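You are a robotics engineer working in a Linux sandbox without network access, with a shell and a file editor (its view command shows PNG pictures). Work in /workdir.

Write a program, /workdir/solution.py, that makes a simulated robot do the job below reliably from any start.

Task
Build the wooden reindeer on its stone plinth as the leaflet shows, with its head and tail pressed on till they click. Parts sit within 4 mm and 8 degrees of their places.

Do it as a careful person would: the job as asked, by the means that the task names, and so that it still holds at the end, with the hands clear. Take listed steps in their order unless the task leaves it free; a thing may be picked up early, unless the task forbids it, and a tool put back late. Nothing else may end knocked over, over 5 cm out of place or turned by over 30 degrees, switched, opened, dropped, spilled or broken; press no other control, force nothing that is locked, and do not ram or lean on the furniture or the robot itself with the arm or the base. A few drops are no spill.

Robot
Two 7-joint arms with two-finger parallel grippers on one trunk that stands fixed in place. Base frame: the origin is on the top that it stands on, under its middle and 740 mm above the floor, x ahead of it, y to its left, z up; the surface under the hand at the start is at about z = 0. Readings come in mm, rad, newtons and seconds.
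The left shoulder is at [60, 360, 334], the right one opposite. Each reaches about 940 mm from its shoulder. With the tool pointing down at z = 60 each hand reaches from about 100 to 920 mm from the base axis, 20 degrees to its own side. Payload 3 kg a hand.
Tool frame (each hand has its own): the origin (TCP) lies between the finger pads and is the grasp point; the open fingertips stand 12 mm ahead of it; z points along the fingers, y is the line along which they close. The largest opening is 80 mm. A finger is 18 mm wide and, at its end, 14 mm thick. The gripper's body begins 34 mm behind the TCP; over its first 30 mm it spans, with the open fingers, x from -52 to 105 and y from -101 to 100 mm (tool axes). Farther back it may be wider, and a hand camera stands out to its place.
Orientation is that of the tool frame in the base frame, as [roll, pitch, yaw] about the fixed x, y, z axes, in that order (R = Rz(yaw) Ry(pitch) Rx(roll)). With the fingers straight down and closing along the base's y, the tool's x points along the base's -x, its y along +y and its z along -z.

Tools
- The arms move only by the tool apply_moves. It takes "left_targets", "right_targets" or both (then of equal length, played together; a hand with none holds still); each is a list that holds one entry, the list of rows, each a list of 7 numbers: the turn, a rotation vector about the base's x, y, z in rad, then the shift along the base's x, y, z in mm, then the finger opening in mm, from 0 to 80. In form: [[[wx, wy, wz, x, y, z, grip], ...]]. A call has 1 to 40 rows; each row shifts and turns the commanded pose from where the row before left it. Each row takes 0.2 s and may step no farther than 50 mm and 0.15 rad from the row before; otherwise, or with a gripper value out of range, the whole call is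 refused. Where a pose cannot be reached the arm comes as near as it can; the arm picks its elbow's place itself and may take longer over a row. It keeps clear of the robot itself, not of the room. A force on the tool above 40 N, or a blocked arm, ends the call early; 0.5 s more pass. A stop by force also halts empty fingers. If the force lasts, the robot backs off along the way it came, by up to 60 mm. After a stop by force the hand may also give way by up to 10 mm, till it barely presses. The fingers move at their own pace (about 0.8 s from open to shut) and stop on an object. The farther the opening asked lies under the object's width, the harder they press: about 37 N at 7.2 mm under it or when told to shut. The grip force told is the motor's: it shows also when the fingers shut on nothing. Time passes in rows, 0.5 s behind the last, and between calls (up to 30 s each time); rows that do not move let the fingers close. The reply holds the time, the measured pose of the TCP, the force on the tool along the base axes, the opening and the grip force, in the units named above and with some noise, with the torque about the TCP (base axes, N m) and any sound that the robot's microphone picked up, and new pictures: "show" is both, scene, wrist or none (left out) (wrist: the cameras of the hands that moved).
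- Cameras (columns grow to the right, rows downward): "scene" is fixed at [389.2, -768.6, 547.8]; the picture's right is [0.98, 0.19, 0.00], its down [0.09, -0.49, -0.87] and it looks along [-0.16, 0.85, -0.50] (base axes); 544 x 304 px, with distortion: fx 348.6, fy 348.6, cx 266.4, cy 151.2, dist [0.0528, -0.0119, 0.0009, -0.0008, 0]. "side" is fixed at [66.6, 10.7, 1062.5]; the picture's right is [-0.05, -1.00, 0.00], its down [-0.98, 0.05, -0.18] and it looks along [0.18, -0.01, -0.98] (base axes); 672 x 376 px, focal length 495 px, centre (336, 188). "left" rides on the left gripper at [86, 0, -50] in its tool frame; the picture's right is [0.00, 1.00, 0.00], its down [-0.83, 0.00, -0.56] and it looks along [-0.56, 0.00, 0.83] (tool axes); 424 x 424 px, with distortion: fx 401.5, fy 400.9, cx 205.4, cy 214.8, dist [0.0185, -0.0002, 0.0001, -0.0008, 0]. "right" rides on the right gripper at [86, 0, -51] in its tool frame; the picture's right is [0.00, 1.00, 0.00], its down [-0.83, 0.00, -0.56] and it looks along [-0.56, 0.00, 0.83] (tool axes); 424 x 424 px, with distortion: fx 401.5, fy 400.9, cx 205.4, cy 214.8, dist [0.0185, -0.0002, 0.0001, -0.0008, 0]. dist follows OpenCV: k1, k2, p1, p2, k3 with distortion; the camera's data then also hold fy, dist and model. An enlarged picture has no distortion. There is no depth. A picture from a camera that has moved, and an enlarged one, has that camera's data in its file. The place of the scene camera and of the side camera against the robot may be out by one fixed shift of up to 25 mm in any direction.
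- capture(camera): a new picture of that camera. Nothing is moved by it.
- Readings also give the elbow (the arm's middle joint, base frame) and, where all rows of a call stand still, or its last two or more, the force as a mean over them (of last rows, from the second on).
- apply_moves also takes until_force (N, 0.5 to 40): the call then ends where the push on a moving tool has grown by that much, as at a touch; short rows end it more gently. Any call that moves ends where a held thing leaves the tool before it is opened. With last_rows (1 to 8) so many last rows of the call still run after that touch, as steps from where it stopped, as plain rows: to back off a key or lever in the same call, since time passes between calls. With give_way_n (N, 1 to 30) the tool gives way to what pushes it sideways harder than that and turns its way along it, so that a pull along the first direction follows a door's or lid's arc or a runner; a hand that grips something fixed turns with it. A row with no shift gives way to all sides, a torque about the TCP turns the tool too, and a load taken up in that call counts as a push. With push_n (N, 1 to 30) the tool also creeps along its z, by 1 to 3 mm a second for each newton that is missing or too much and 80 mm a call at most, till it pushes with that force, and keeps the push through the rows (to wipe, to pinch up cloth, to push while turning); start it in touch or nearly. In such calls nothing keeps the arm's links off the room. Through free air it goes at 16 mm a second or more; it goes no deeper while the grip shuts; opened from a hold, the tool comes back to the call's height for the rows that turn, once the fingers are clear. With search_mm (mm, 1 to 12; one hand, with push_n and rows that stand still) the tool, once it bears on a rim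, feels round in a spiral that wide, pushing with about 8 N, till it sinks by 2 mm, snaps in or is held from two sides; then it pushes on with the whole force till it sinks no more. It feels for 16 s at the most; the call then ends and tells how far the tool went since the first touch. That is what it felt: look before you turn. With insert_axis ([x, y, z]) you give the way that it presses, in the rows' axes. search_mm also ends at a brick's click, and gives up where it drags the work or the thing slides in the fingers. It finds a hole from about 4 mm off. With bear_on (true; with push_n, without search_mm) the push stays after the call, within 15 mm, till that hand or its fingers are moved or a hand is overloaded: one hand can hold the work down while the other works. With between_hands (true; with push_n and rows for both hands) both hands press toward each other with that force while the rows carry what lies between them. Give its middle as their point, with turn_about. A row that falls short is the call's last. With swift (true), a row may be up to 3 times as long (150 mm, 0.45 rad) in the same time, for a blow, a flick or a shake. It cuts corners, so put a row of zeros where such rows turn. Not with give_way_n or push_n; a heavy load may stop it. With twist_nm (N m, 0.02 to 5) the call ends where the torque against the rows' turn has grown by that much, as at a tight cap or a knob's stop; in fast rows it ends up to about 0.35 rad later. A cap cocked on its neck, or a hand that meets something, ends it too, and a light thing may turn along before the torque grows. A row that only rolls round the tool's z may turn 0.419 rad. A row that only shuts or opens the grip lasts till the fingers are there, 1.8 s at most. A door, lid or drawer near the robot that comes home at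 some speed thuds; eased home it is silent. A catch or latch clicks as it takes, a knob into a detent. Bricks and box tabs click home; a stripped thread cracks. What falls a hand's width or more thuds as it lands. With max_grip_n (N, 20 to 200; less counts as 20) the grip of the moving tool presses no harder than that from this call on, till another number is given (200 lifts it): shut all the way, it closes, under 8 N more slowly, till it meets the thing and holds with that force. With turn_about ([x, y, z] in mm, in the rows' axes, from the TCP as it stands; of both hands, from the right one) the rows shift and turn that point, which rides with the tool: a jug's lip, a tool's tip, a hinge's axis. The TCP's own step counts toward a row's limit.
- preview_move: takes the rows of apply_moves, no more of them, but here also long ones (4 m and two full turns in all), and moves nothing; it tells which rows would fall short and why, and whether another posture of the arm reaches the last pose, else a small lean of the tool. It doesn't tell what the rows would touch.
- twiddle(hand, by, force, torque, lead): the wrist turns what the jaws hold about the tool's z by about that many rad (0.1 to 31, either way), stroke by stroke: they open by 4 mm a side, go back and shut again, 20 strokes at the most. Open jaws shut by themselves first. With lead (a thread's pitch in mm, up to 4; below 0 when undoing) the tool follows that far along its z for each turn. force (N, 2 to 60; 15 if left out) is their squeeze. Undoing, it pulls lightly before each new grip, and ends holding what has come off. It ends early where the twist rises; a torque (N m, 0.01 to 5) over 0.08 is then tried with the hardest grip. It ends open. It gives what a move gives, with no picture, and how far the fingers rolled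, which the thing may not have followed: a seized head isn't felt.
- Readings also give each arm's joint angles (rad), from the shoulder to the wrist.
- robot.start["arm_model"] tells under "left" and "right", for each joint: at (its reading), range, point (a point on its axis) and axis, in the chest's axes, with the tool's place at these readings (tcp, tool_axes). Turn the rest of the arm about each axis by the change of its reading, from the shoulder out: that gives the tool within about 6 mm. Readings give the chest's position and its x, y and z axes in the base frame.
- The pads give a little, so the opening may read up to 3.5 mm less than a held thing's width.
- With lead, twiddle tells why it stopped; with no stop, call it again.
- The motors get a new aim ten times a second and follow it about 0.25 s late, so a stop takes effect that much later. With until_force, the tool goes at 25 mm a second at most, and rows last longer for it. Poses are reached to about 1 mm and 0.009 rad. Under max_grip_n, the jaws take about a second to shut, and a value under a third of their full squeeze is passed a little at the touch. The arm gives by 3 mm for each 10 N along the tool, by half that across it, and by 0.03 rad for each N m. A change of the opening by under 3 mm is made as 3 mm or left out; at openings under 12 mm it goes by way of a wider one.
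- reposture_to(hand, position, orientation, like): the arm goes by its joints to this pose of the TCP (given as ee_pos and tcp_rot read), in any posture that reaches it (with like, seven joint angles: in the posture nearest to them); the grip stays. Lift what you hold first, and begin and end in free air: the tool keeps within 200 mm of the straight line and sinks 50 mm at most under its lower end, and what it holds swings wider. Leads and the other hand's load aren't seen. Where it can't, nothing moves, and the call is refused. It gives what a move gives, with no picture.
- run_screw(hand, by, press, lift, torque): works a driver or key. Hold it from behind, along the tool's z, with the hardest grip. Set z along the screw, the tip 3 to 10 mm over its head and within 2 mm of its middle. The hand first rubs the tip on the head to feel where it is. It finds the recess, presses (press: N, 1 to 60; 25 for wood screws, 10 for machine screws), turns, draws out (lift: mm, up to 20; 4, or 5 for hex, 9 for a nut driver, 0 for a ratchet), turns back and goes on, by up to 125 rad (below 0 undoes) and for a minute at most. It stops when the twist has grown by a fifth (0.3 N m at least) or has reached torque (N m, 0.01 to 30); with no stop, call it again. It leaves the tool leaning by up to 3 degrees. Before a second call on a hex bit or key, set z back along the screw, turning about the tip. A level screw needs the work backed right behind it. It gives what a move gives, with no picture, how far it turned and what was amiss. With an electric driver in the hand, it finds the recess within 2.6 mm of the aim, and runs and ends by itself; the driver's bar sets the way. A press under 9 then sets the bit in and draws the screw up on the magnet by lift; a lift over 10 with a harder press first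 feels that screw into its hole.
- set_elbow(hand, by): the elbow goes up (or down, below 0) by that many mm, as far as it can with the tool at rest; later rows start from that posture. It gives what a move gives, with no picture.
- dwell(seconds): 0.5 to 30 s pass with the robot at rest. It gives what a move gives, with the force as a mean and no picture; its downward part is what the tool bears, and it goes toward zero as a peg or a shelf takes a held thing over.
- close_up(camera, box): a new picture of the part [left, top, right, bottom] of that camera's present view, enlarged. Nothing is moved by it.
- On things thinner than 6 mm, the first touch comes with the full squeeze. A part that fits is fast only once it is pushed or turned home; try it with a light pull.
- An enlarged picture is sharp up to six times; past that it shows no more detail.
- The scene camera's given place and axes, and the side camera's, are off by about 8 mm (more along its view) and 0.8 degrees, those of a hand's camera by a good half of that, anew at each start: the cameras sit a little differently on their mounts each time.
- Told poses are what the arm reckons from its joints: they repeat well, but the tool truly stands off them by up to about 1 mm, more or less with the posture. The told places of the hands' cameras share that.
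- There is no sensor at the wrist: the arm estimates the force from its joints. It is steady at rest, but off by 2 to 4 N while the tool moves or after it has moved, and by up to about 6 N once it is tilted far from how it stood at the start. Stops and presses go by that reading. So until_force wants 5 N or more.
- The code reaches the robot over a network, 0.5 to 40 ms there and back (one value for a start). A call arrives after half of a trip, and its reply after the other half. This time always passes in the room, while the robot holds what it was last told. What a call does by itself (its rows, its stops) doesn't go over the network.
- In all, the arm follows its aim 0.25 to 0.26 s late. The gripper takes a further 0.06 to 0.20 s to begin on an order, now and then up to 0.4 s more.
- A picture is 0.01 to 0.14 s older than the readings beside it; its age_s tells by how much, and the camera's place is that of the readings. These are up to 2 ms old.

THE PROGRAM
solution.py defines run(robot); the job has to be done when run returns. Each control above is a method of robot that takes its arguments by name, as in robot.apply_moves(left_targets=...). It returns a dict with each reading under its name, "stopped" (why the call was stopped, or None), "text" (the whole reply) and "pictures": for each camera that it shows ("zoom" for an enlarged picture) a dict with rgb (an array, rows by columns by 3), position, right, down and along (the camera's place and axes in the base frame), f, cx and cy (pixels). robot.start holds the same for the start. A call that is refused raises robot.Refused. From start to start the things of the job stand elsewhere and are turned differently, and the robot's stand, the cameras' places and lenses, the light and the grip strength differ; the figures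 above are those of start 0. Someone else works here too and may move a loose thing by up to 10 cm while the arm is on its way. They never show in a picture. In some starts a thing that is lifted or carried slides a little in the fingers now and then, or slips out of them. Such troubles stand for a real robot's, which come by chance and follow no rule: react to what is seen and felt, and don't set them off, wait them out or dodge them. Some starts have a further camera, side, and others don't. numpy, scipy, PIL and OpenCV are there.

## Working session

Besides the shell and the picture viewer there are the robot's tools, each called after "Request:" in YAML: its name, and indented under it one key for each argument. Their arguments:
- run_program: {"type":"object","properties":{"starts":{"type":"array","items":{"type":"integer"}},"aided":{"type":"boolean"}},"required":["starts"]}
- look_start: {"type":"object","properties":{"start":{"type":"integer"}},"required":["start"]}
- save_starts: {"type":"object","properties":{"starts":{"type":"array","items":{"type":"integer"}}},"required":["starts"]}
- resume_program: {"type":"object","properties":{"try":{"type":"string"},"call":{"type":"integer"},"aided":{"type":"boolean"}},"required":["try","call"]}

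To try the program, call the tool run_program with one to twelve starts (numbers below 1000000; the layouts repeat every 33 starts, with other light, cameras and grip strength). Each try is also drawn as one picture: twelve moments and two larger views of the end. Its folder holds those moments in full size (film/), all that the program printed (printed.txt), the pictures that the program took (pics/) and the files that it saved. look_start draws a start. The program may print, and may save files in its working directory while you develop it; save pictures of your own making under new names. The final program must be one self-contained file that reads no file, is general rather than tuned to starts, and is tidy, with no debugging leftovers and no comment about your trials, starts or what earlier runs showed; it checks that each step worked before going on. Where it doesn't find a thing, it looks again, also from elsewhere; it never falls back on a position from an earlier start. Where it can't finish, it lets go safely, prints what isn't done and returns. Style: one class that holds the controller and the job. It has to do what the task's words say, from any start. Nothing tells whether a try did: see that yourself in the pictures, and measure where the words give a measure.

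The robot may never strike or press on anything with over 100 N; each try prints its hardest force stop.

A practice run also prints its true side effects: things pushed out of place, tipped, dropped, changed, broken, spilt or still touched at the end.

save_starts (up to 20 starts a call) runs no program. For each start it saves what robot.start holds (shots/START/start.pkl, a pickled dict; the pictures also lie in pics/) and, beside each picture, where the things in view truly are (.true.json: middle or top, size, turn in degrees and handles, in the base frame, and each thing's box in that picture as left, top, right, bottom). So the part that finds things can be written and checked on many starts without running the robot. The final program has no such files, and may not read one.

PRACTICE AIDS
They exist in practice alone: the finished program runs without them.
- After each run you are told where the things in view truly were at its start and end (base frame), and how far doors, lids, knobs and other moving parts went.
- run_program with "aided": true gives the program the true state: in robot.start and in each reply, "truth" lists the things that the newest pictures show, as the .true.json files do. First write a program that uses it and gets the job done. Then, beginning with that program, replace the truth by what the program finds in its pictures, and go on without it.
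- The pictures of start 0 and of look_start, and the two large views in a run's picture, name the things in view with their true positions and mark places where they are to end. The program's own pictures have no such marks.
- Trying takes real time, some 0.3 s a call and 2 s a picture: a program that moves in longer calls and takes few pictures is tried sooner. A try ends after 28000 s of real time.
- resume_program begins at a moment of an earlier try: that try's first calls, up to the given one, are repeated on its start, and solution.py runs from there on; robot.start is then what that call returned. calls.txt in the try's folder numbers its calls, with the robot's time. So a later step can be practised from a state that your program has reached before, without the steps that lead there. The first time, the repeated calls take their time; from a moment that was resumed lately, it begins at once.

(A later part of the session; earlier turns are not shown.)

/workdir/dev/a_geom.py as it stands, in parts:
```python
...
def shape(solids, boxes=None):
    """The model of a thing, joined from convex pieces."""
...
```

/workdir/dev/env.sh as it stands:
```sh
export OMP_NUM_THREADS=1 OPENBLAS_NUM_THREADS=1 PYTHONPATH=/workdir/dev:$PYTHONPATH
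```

Request:
run_program:
  starts: [101,102,117,114]

```text
start 101: the program ran to its end; ended at 1180 s after 547 calls; force stops 3, the hardest at 40 N; side effects: none; picture: runs/015_start101/film.png
truly, at the start (base frame, mm): stone plinth middle [371.0, -29.0, 11.0], turned -127.0 degrees; leg pair middle [261.0, 187.0, 53.0], turned -90.0 degrees; leg pair middle [133.0, 164.0, 8.0], turned -54.0 degrees; reindeer body middle [322.0, 305.0, 60.0], turned -17.0 degrees; red collar middle [141.0, -233.0, 17.0], turned 52.0 degrees; antler middle [304.0, -235.0, 44.0], turned -93.0 degrees; antler middle [301.0, -295.0, 44.0], turned -93.0 degrees; reindeer head middle [201.0, -317.0, 34.0], turned -93.0 degrees; white tail middle [339.0, -489.0, 8.0], turned -17.0 degrees; reindeer leaflet middle [621.0, 233.0, 133.0], turned -91.0 degrees; second reindeer parts board middle [286.0, -319.0, 13.0], turned -93.0 degrees
truly, at the end (base frame, mm): stone plinth middle [371.0, -29.0, 11.0], turned -127.0 degrees; leg pair middle [395.0, 3.0, 57.0], turned -127.0 degrees; leg pair middle [348.0, -61.0, 57.0], turned -127.0 degrees; reindeer body middle [372.0, -29.0, 134.0], turned -127.0 degrees; red collar middle [346.0, -64.0, 138.0], turned -83.0 degrees; antler middle [300.0, -233.0, 44.0], turned -93.0 degrees; antler middle [297.0, -293.0, 44.0], turned -93.0 degrees; reindeer head middle [199.0, -314.0, 34.0], turned -82.0 degrees; white tail middle [339.0, -489.0, 8.0], turned -17.0 degrees
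ENDED BY  line 2018, in run
    try: b.build()
         ~~~~~~~^^
  File "solution.py", line 1876, in build
    raise RuntimeError(f"the {kind} could not be fitted")
RuntimeError: the head could not be fitted

start 102: the program ran to its end; ended at 869 s after 571 calls; force stops 0; side effects: none; picture: runs/015_start102/film.png
truly, at the start (base frame, mm): stone plinth middle [384.0, -73.0, 11.0], turned -3.0 degrees; leg pair middle [265.0, 144.0, 53.0], turned -90.0 degrees; leg pair middle [146.0, 243.0, 8.0], turned -5.0 degrees; reindeer body middle [412.0, 178.0, 60.0], turned -54.0 degrees; red collar middle [225.0, -180.0, 6.0], turned 24.0 degrees; antler middle [349.0, -263.0, 44.0], turned -87.0 degrees; antler middle [352.0, -323.0, 44.0], turned -87.0 degrees; reindeer head middle [254.0, -354.0, 34.0], turned -87.0 degrees; white tail middle [441.0, -193.0, 8.0], turned -31.0 degrees; reindeer leaflet middle [619.0, 204.0, 133.0], turned -91.0 degrees; second reindeer parts board middle [339.0, -349.0, 13.0], turned -87.0 degrees
truly, at the end (base frame, mm): stone plinth middle [384.0, -73.0, 11.0], turned -3.0 degrees; leg pair middle [344.0, -72.0, 57.0], turned 178.0 degrees; leg pair middle [424.0, -75.0, 57.0], turned -2.0 degrees; reindeer body middle [384.0, -74.0, 134.0], turned 178.0 degrees; red collar middle [341.0, -73.0, 138.0], turned 8.0 degrees; antler middle [342.0, -100.0, 222.0], turned 178.0 degrees; antler middle [345.0, -45.0, 223.0], turned -2.0 degrees; reindeer head middle [325.0, -71.0, 180.0], turned 178.0 degrees; white tail middle [432.0, -75.0, 140.0], turned -28.0 degrees

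start 117: the program ran to its end; ended at 241 s after 112 calls; force stops 0; side effects: none; picture: runs/015_start117/film.png
truly, at the start (base frame, mm): stone plinth middle [514.0, -19.0, 11.0], turned -180.0 degrees; leg pair middle [272.0, 249.0, 53.0], turned -89.0 degrees; leg pair middle [88.0, 220.0, 8.0], turned 81.0 degrees; reindeer body middle [387.0, 219.0, 60.0], turned 167.0 degrees; red collar middle [165.0, -269.0, 6.0], turned -171.0 degrees; antler middle [358.0, -172.0, 44.0], turned -81.0 degrees; antler middle [368.0, -231.0, 44.0], turned -81.0 degrees; reindeer head middle [273.0, -272.0, 34.0], turned -81.0 degrees; white tail middle [359.0, -303.0, 26.0], turned -81.0 degrees; second reindeer parts board middle [357.0, -258.0, 13.0], turned -81.0 degrees; reindeer leaflet middle [615.0, 275.0, 133.0], turned -90.0 degrees
truly, at the end (base frame, mm): stone plinth middle [514.0, -19.0, 11.0], turned -180.0 degrees; leg pair middle [327.0, 226.0, 53.0], turned -80.0 degrees; leg pair middle [319.0, 149.0, 8.0], turned -172.0 degrees; reindeer body middle [617.0, -326.0, 21.0], turned -168.0 degrees; red collar middle [165.0, -269.0, 6.0], turned -171.0 degrees; antler middle [358.0, -172.0, 44.0], turned -81.0 degrees; antler middle [368.0, -231.0, 44.0], turned -81.0 degrees; reindeer head middle [273.0, -272.0, 34.0], turned -81.0 degrees; white tail middle [359.0, -303.0, 26.0], turned -81.0 degrees
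ENDED BY ", line 1420, in seats
    first, second = (carry(thing.pose, [0, 0, 84]) for thing in self.built if thing.kind == "leg")
    ^^^^^^^^^^^^^
ValueError: not enough values to unpack (expected 2, got 0)

start 114: the program ran to its end; ended at 883 s after 609 calls; force stops 0; side effects: none; picture: runs/015_start114/film.png
truly, at the start (base frame, mm): stone plinth middle [386.0, -87.0, 11.0], turned -14.0 degrees; leg pair middle [131.0, 188.0, 8.0], turned -144.0 degrees; leg pair middle [270.0, 257.0, 53.0], turned -92.0 degrees; reindeer body middle [415.0, 257.0, 60.0], turned -28.0 degrees; red collar middle [288.0, -242.0, 24.0], turned 169.0 degrees; antler middle [377.0, -292.0, 44.0], turned -106.0 degrees; antler middle [361.0, -350.0, 44.0], turned -106.0 degrees; reindeer head middle [258.0, -349.0, 34.0], turned -106.0 degrees; white tail middle [323.0, -412.0, 26.0], turned -106.0 degrees; second reindeer parts board middle [340.0, -370.0, 13.0], turned -106.0 degrees; reindeer leaflet middle [614.0, 251.0, 133.0], turned -89.0 degrees
truly, at the end (base frame, mm): stone plinth middle [386.0, -87.0, 11.0], turned -14.0 degrees; leg pair middle [347.0, -78.0, 57.0], turned -14.0 degrees; leg pair middle [425.0, -97.0, 57.0], turned 166.0 degrees; reindeer body middle [387.0, -88.0, 134.0], turned 167.0 degrees; red collar middle [345.0, -78.0, 138.0], turned 156.0 degrees; antler middle [353.0, -51.0, 223.0], turned -13.0 degrees; antler middle [341.0, -106.0, 223.0], turned 166.0 degrees; reindeer head middle [329.0, -74.0, 181.0], turned 166.0 degrees; white tail middle [433.0, -99.0, 140.0], turned -104.0 degrees
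```

```bash
cd /workdir && . dev/env.sh && python3 dev/sum.py 015_start101 015_start117 | cut -c1-200
```

```text
== 015_start101
48 best_plan DETOUR right cost 7.3 w 44 hold [-7.8 -0. 45. ] slant 1 0
69 lay_down laid at [ 570. -408. 14.] 
69 fit_part leg FALSE (10s)
92 route LOW left FAILED 
92 travel FAILED left [ 0.92 -0.2 0.45 2.73 -0.64 0.65 1.29] 
101 route LOW left FAILED 
101 travel FAILED left [ 0.92 -0.2 0.45 2.73 -0.64 0.65 1.28] (4s)
101 route LOW left FAILED (4s)
101 travel FAILED left [ 0.83 0.4 0.52 2.39 -1.46 1. -3.19] (6s)
101 route LOW left FAILED (3s)
101 travel FAILED left [ 1. 0.45 0.41 2.34 -1.5 1.13 -2.23] (5s)
101 route LOW left FAILED (3s)
101 travel FAILED left [ 0.78 0.56 0.66 2.23 -1.34 1.39 0.51] (5s)
101 route LOW left FAILED (4s)
101 travel FAILED left [ 1.25 0.57 0.17 2.08 -1.11 1.22 -2.29] (5s)
101 route LOW left FAILED 
101 travel FAILED left [ 1.63 -0.59 -0.38 2.91 -1.22 0.41 -3.12] (3s)
101 look FAILED (29s)
101 watch FAILED (29s)
STOP 132 apply_moves stopped in row 5 (right hand): the held thing left the tool
132 pick False gap 0.0 force [-0.3 -0.3 -1.1] shift [ 2.16 -0.84 -0.54] agree [0.72] 
133 fit_part leg FALSE 
174 align h 1.2 off [-0.5 -0.1 -0. -0.6 -1.3 15.9] 
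174 line_up FAILED (5s)
240 seen_on_seat seen agree [0.84] n 2 off [ 0.1 -0.1 -1.6 -0.2 1.4 1.5] 
240 fit_part body FALSE (13s)
293 best_plan left cost 7.7 w 36 hold [9.3 0. 8.7] slant 36 75
REFUSED reposture_to it found no way there; nothing moved
322 travel FAILED right [-0.94 0.53 1.13 2.19 0.54 1.29 -3.52] 
337 route LOW left FAILED 
337 travel FAILED left [ 0. -0.6 0. 2.1 0. 1.4 0. ] (3s)
337 park FAILED left (3s)
344 best_plan None (21s)
344 blocker antler 
357 touch left [ 210.2 -300.2 65. ] yaw 60.2 tilt 160.0 
STOP 359 apply_moves stopped in row 16 (left hand): the force on the tool passed its limit at 40 N (the readings are from after the stop); the command
360 drag DRAG 
360 fit_part head FALSE (29s)
367 best_plan None (20s)
367 blocker antler 
378 touch left [ 211.7 -303.9 65.1] yaw 60.0 tilt 160.0 
381 drag DRAG 
381 fit_part head FALSE (23s)
389 best_plan None (21s)
389 blocker antler 
398 touch left [ 209.3 -301.4 64.9] yaw 60.1 tilt 160.0 
401 drag DRAG 
401 fit_part head FALSE (24s)
408 best_plan None (22s)
408 blocker antler 
417 touch left [ 208.7 -301.4 64.9] yaw 60.2 tilt 160.2 
420 drag DRAG 
420 fit_part head FALSE (25s)
427 best_plan None (22s)
427 blocker antler 
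439 touch left [ 208.7 -302.1 65. ] yaw 60.1 tilt 160.1 
442 drag DRAG 
442 fit_part head FALSE (26s)
449 best_plan None (22s)
449 blocker antler 
461 touch left [ 211.5 -303.3 65.1] yaw 60.1 tilt 160.1 
464 drag DRAG 
464 fit_part head FALSE (27s)
471 best_plan None (23s)
471 blocker antler 
482 touch left [ 211.3 -302.9 64.8] yaw 60.0 tilt 160.1 
485 drag DRAG 
485 fit_part head FALSE (27s)
492 best_plan None (22s)
492 blocker antler 
501 touch left [ 207.1 -301.1 65. ] yaw 60.1 tilt 160.0 
504 drag DRAG 
504 fit_part head FALSE (25s)
511 best_plan None (22s)
511 blocker antler 
522 touch left [ 209.6 -302.4 65.2] yaw 60.2 tilt 160.0 
STOP 524 apply_moves stopped in row 11 (left hand): the force on the tool passed its limit at 40 N (the readings are from after the stop); the command
525 drag DRAG 
525 fit_part head FALSE (25s)
533 best_plan None (23s)
533 blocker antler 
542 touch left [ 207.5 -300.9 65.1] yaw 60.4 tilt 160.1 
STOP 544 apply_moves stopped in row 15 (left hand): the force on the tool passed its limit at 40 N (the readings are from after the stop); the command
545 drag DRAG 
545 fit_part head FALSE (26s)
raise RuntimeError(f"the {kind} could not be fitted")
RuntimeError: the head could not be fitted
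real 1089 cpu 410
== 015_start117
51 best_plan None (10s)
51 blocker None 
54 touch None 
54 drag DRAG 
54 fit_part leg FALSE (12s)
56 route LOW left FAILED 
56 travel FAILED left [ 1.69 0.02 0.74 2.83 -0.31 1.28 0.82] 
56 route LOW left FAILED 
56 travel FAILED left [ 1.55 -0.17 1.03 2.78 -0.08 1.43 0.69] 
59 best_plan DETOUR right cost 10.3 w 43 hold [-7.5 0. 20. ] slant 16 15
STOP 72 reposture_to stopped (right hand): the held thing left the tool
NOTE 72 [('heard', 'thud'), ('stopped (right hand)', 'the held thing left the tool')]
72 travel FAILED right [-0.24 0.46 -0.04 2.16 0.45 0.65 -2.22] 
72 carry_over FAILED 
73 fit_part leg FALSE (11s)
78 best_plan None (8s)
78 blocker body 
STOP 110 apply_moves stopped in row 7 (right hand): the held thing left the tool
110 put_away PUT AWAY 
ValueError: not enough values to unpack (expected 2, got 0)
real 223 cpu 92
```

```bash
cd /workdir && . dev/env.sh && python3 dev/sum.py 015_start102 015_start114 | cut -c1-200
```

```text
== 015_start102
49 best_plan right cost 7.8 w 44 hold [ 6.8 0. 52.9] slant 14 75
95 route LOW right 4 
146 align h 1.2 off [-0.4 0. 0.3 0.7 -0.4 15.2] 
STOP 172 reposture_to stopped (right hand): the held thing left the tool
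NOTE 172 [('heard', 'thud'), ('stopped (right hand)', 'the held thing left the tool')]
172 travel FAILED right [ 0.68 -0.05 0.04 2.61 0. 0.58 0.77] 
172 carry_over FAILED 
174 fit_part body FALSE (4s)
STOP 193 reposture_to stopped (right hand): the held thing left the tool
193 travel FAILED right [ 0.53 -0.05 0.19 2.61 0.02 0.58 0.76] 
193 carry_over FAILED 
195 fit_part body FALSE 
238 seen_on_seat seen agree [0.84] n 2 off [-0.3 0. -1.1 1.6 1.6 1. ] 
238 fit_part body FALSE (11s)
379 align h 1.2 off [-0.2 0.1 -0.1 -0.3 -1. 12.6] 
431 measure True agree [0.58] n 2 inhand [-0.7 -0.3 -0.6 0.1 -0.8 -0.2] off [-0. 0.2 0.2 0.1 -0. 13.8] 
480 measure True agree [0.59] n 2 inhand [-0. -0.3 -0.3 -0.6 -0.4 -1.2] off [ 0.4 0.1 0.1 0.1 -0.2 15. ] 
492 best_plan None (17s)
492 blocker None 
496 touch right [ 451.6 -195.6 29.2] yaw -89.8 tilt 179.9 
499 drag DRAG 
499 fit_part tail FALSE (19s)
503 best_plan DETOUR right cost 8.9 w 40 hold [-5.5 6. 8. ] slant 3 0
STOP 515 reposture_to stopped (right hand): the held thing left the tool
NOTE 515 [('heard', 'thud'), ('stopped (right hand)', 'the held thing left the tool')]
515 travel FAILED right [ 0.08 0.4 -0.01 2.3 0.01 0.44 0.06] 
515 carry_over FAILED 
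516 fit_part tail FALSE (12s)
real 826 cpu 184
== 015_start114
48 best_plan right cost 8.2 w 44 hold [-5.3 0. 54.5] slant 29 60
89 route LOW right FAILED 
89 travel FAILED right [ 0. -0.6 0. 2.1 0. 1.4 0. ] (4s)
89 park FAILED right (4s)
135 align h 1.2 off [-0. -0. -0.2 -0.8 0.1 15.2] 
189 slide_home FAILED 
208 seen_on_seat seen agree [0.80] n 2 off [ 0.1 -0. 0.1 1.1 -2.9 -1. ] 
208 fit_part body FALSE (18s)
254 fit_part body FALSE (11s)
293 fit_part body FALSE (11s)
340 seen_on_seat seen agree [0.75] n 2 off [ 0. -0.1 -3.2 -0.7 -2.2 0.9] 
393 align h 1.2 off [-0.3 0.3 -0.1 -0.8 0.1 44.5] 
432 route LOW right FAILED 
432 travel FAILED right [ 1.64 -0.51 0.65 2.82 -0.42 1.59 1.27] (3s)
432 route LOW right FAILED 
432 travel FAILED right [ 0.79 -0.56 1.64 2.71 -0.34 1.63 0.66] (3s)
483 measure True agree [0.58] n 2 inhand [ 0.5 0.1 0.2 -0.2 0.7 -1.5] off [-1. 0.2 0.4 -1.6 0. 39.8] 
538 route LOW right FAILED 
538 travel FAILED right [ 1. -1.41 1.1 2.81 0.11 1.57 0.22] (4s)
538 route LOW right FAILED 
538 travel FAILED right [ 1.94 -1.18 0.16 2.92 -0.44 1.65 1.43] (4s)
538 route LOW right FAILED 
538 travel FAILED right [ 1.6 -0.13 0.65 2.91 -0.92 1.81 0.33] (4s)
538 route LOW right 5 
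REFUSED reposture_to it found no way there; nothing moved
541 travel FAILED right [ 1.29 -1.23 0.31 2.77 -0.16 1.55 0.8 ] 
584 route LOW left 5 (4s)
603 route LOW left 5 
real 968 cpu 219
```

```bash
cd /workdir && . dev/env.sh && grep -v "travel: F\|route" runs/015_start114/trace.txt | sed -n '/^1[0-9][0-9] \|^2[0-9][0-9] \|^3[0-4][0-9] /p' | grep -v "inspect\|best_plan\|pick" | cut -c1-170; python3 - <<'E'
import cv2,glob,numpy as np
fs=[sorted(glob.glob('/workdir/runs/015_start114/d%s*'%p))[0] for p in ('1[78]*measure_body','208_seat','254_seat')]
ims=[cv2.imread(f) for f in fs]; w=max(i.shape[1] for i in ims)
cv2.imwrite('/tmp/m.png',np.vstack([np.pad(i,((0,0),(0,w-i.shape[1]),(0,0))) for i in ims])); print(fs)
E
```

```text
115 measure: True agree [0.88] n 2 inhand [-0.1  0.2 -0.2  0.2  0.3  1.9] off [-0.   0.6  0.3 -0.7  0.1 37.1] 
121 measure: True agree [0.89] n 3 inhand [-0.   0.3 -0.1  0.   0.8  1.5] off [ 0.  -0.   0.4 -0.5  0.5 22.5] (4s)
129 measure: True agree [0.87] n 2 inhand [-0.   0.2 -0.1  0.   0.5  1.1] off [-0.1 -0.  -0.2  0.4  0.4 15.9] 
135 align: h 1.2 off [-0.  -0.  -0.2 -0.8  0.1 15.2] 
136 lower: True [19  7  1] F [ 1.  -0.7  1.7] gap 16.1 off [-0.  -0.  -0.2 -0.2  0.2  0.5] 
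140 seen_on_seat: seen agree [0.89] n 2 off [-0.1 -0.  -0.  -0.4  0.   0.7] 
140 fit_part: DONE leg mid [424.  -95.6  58.1] rel [-40.2  -0.5   0.2] yaw -0.1 tilt 0.1 t=235
171 measure: True agree [0.75] n 2 inhand [ 0.1 -0.1 -0.2  1.   0.   1.7] off [ 0.2  0.  -0.8  1.1 -1.7 39. ] 
176 measure: True agree [0.78] n 3 inhand [-0.2 -0.1 -0.4  1.3  0.4  1.6] off [-0.1 -0.   0.6  0.  -0.5 23.6] (4s)
184 measure: True agree [0.80] n 2 inhand [-0.1 -0.1 -0.4  1.2  0.3  1.4] off [-0.   0.4  0.2 -0.5 -4.  16.8] 
188 align: h 1.2 off [ 0.   0.  -0.1 -0.3  0.  15.6] 
189 lower: True [19  7  1] F [ 0.3 -0.3  0.3] gap 42.0 off [ 0.  -0.  -0.1 -0.1  0.1 15.1] 
189 slide_home: FAILED 
194 measure: True agree [0.83] n 3 inhand [ 0.  -0.2 -0.2  1.4  0.7  1.5] off [ 0.1 -0.1  0.   0.   3.4 21.7] (4s)
198 measure: True agree [0.83] n 2 inhand [ 0.2 -0.3 -0.2  1.2  0.5  1.4] off [ 0.3 -0.2 -0.   1.3 -2.6 15.3] 
202 align: h 1.2 off [-0.   0.1  0.4  0.  -0.2 15.1] 
203 lower: True [19  7  1] F [1.  0.7 0.4] gap 42.0 off [-0.2 -0.2  0.2  0.7 -0.5 10.6] 
204 lower: True [15.6 14.   0.7] F [ 1.1 -0.8  1.8] gap 42.0 off [-0.4 -0.2 -0.   0.7 -1.  -0.1] 
208 seen_on_seat: seen agree [0.80] n 2 off [ 0.1 -0.   0.1  1.1 -2.9 -1. ] 
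208 fit_part: body FALSE (18s)
233 measure: True agree [0.79] n 2 inhand [-0.   0.  -0.2  0.4  0.1 -0.3] off [ 0.2 -0.  -3.3 -1.9  2.3 40.7] 
238 measure: True agree [0.78] n 3 inhand [ 0.3  0.1 -0.3  1.7  0.2  0.1] off [ 0.6  0.   3.2 -0.6  3.1 24.5] (3s)
246 measure: True agree [0.75] n 2 inhand [ 0.1 -0.1 -0.3  1.2  0.2  0.1] off [-0.3 -0.1 -2.9  0.2  0.7 16.5] 
249 align: h 1.2 off [-0.3  0.1 -0.2 -0.2 -0.1 15.2] 
250 lower: True [19  7  1] F [ 0.2 -0.4  2.7] gap 42.0 off [-0.3  0.1 -0.3  0.3 -0.   0.6] 
254 seen_on_seat: seen agree [0.76] n 2 off [-0.  -0.  -3.3  0.2  0.1  0.5] 
254 fit_part: body FALSE (11s)
279 measure: True agree [0.78] n 2 inhand [-0.1  0.6 -0.2  0.4 -0.   1. ] off [-0.1  0.5  2.9 -1.6 -2.9 37.3] 
284 measure: True agree [0.79] n 3 inhand [-0.2  0.5 -0.3  1.1  0.4  0.7] off [ 0.2 -0.   1.1  0.  -0.1 23.2] (3s)
287 measure: True agree [0.79] n 2 inhand [-0.2  0.5 -0.4  0.9  0.3  0.7] off [-0.1 -0.2 -0.1 -0.1 -0.9 15.8] 
288 align: h 1.2 off [-0.1 -0.2 -0.1  0.   0.  15. ] 
289 lower: True [19  7  1] F [ 1.  -1.1  2. ] gap 42.0 off [-0.2 -0.1 -0.2  0.4 -0.9 -0.3] 
293 seen_on_seat: seen agree [0.80] n 2 off [ 0.1  0.  -1.  -0.  -1.1 -0.6] 
293 fit_part: body FALSE (11s)
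319 measure: True agree [0.78] n 2 inhand [ 0.1  0.3 -0.2  1.4  0.2  1.1] off [-0.   0.2 -2.1  1.4  0.5 38. ] 
324 measure: True agree [0.78] n 3 inhand [ 0.4  0.6 -0.1  1.9  0.1  1. ] off [ 0.4  0.3  4.9 -1.3  2.7 23.9] (3s)
332 measure: True agree [0.74] n 2 inhand [ 0.2  0.2 -0.3  1.5  0.1  1.1] off [-0.5 -0.4 -3.1  0.6 -1.1 17.2] 
334 align: h 1.2 off [ 0.3  0.   0.4 -0.2  0.1 15.1] 
335 lower: True [19  7  1] F [ 0.  -1.2  0.4] gap 42.0 off [ 0.1 -0.3  0.2  0.2  0.3  3.6] 
336 lower: True [ 8.6 14.   0.7] F [-0.3 -1.6  2.3] gap 42.0 off [-0.2 -0.4  0.  -0.4 -0.4  2.8] 
340 seen_on_seat: seen agree [0.75] n 2 off [ 0.  -0.1 -3.2 -0.7 -2.2  0.9] 
340 fit_part: DONE body mid [384.7 -86.3 133.4] rel [ 0.2  1.  70.3] yaw -0.1 tilt 0.1 t=486
['/workdir/runs/015_start114/d171_measure_body.jpg', '/workdir/runs/015_start114/d208_seat_body.jpg', '/workdir/runs/015_start114/d254_seat_body.jpg']
```

View /tmp/m.png

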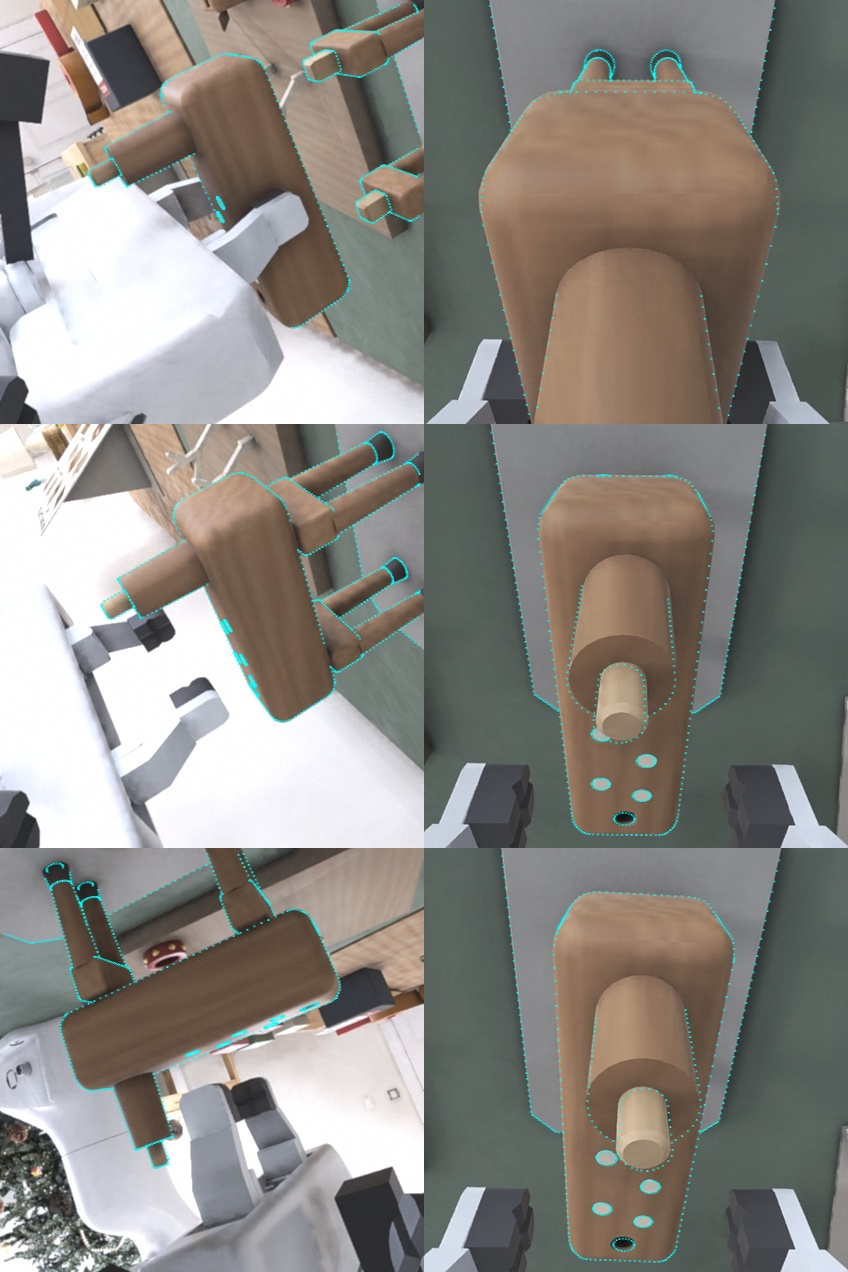

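```bash
cd /workdir; ls; ls dev; wc -l dev/*.py; cat dev/mk.sh dev/env.sh; df -h . | tail -1
```

```text
dev
dump.py
pics
runs
shots
solution.py
start0
a2_parts.py
a_geom.py
b2_find.py
b_vis.py
base.py
c_motion.py
cal0.pkl
calib0.py
cam0.py
cases.py
consts.py
d_job.py
data.py
dbg.py
ed.py
env.sh
kin0.py
mk.sh
mont.py
ortho.py
plantest.py
replay.py
shapefit.py
shapes0.py
sum.py
t1.py
   205 dev/a2_parts.py
   191 dev/a_geom.py
   345 dev/b2_find.py
   145 dev/b_vis.py
   124 dev/base.py
   289 dev/c_motion.py
    32 dev/calib0.py
    20 dev/cam0.py
    10 dev/cases.py
    71 dev/consts.py
   639 dev/d_job.py
    40 dev/data.py
   140 dev/dbg.py
     8 dev/ed.py
    35 dev/kin0.py
    12 dev/mont.py
    40 dev/ortho.py
    31 dev/plantest.py
    38 dev/replay.py
    61 dev/shapefit.py
    38 dev/shapes0.py
    26 dev/sum.py
    19 dev/t1.py
  2559 total
#!/bin/bash
cd /workdir/dev; cat a_geom.py a2_parts.py consts.py b_vis.py b2_find.py c_motion.py d_job.py dbg.py "$@" > ../solution.py
export OMP_NUM_THREADS=1 OPENBLAS_NUM_THREADS=1 PYTHONPATH=/workdir/dev:$PYTHONPATH
/dev/vda        252G  3.3G   78G   5% /
```

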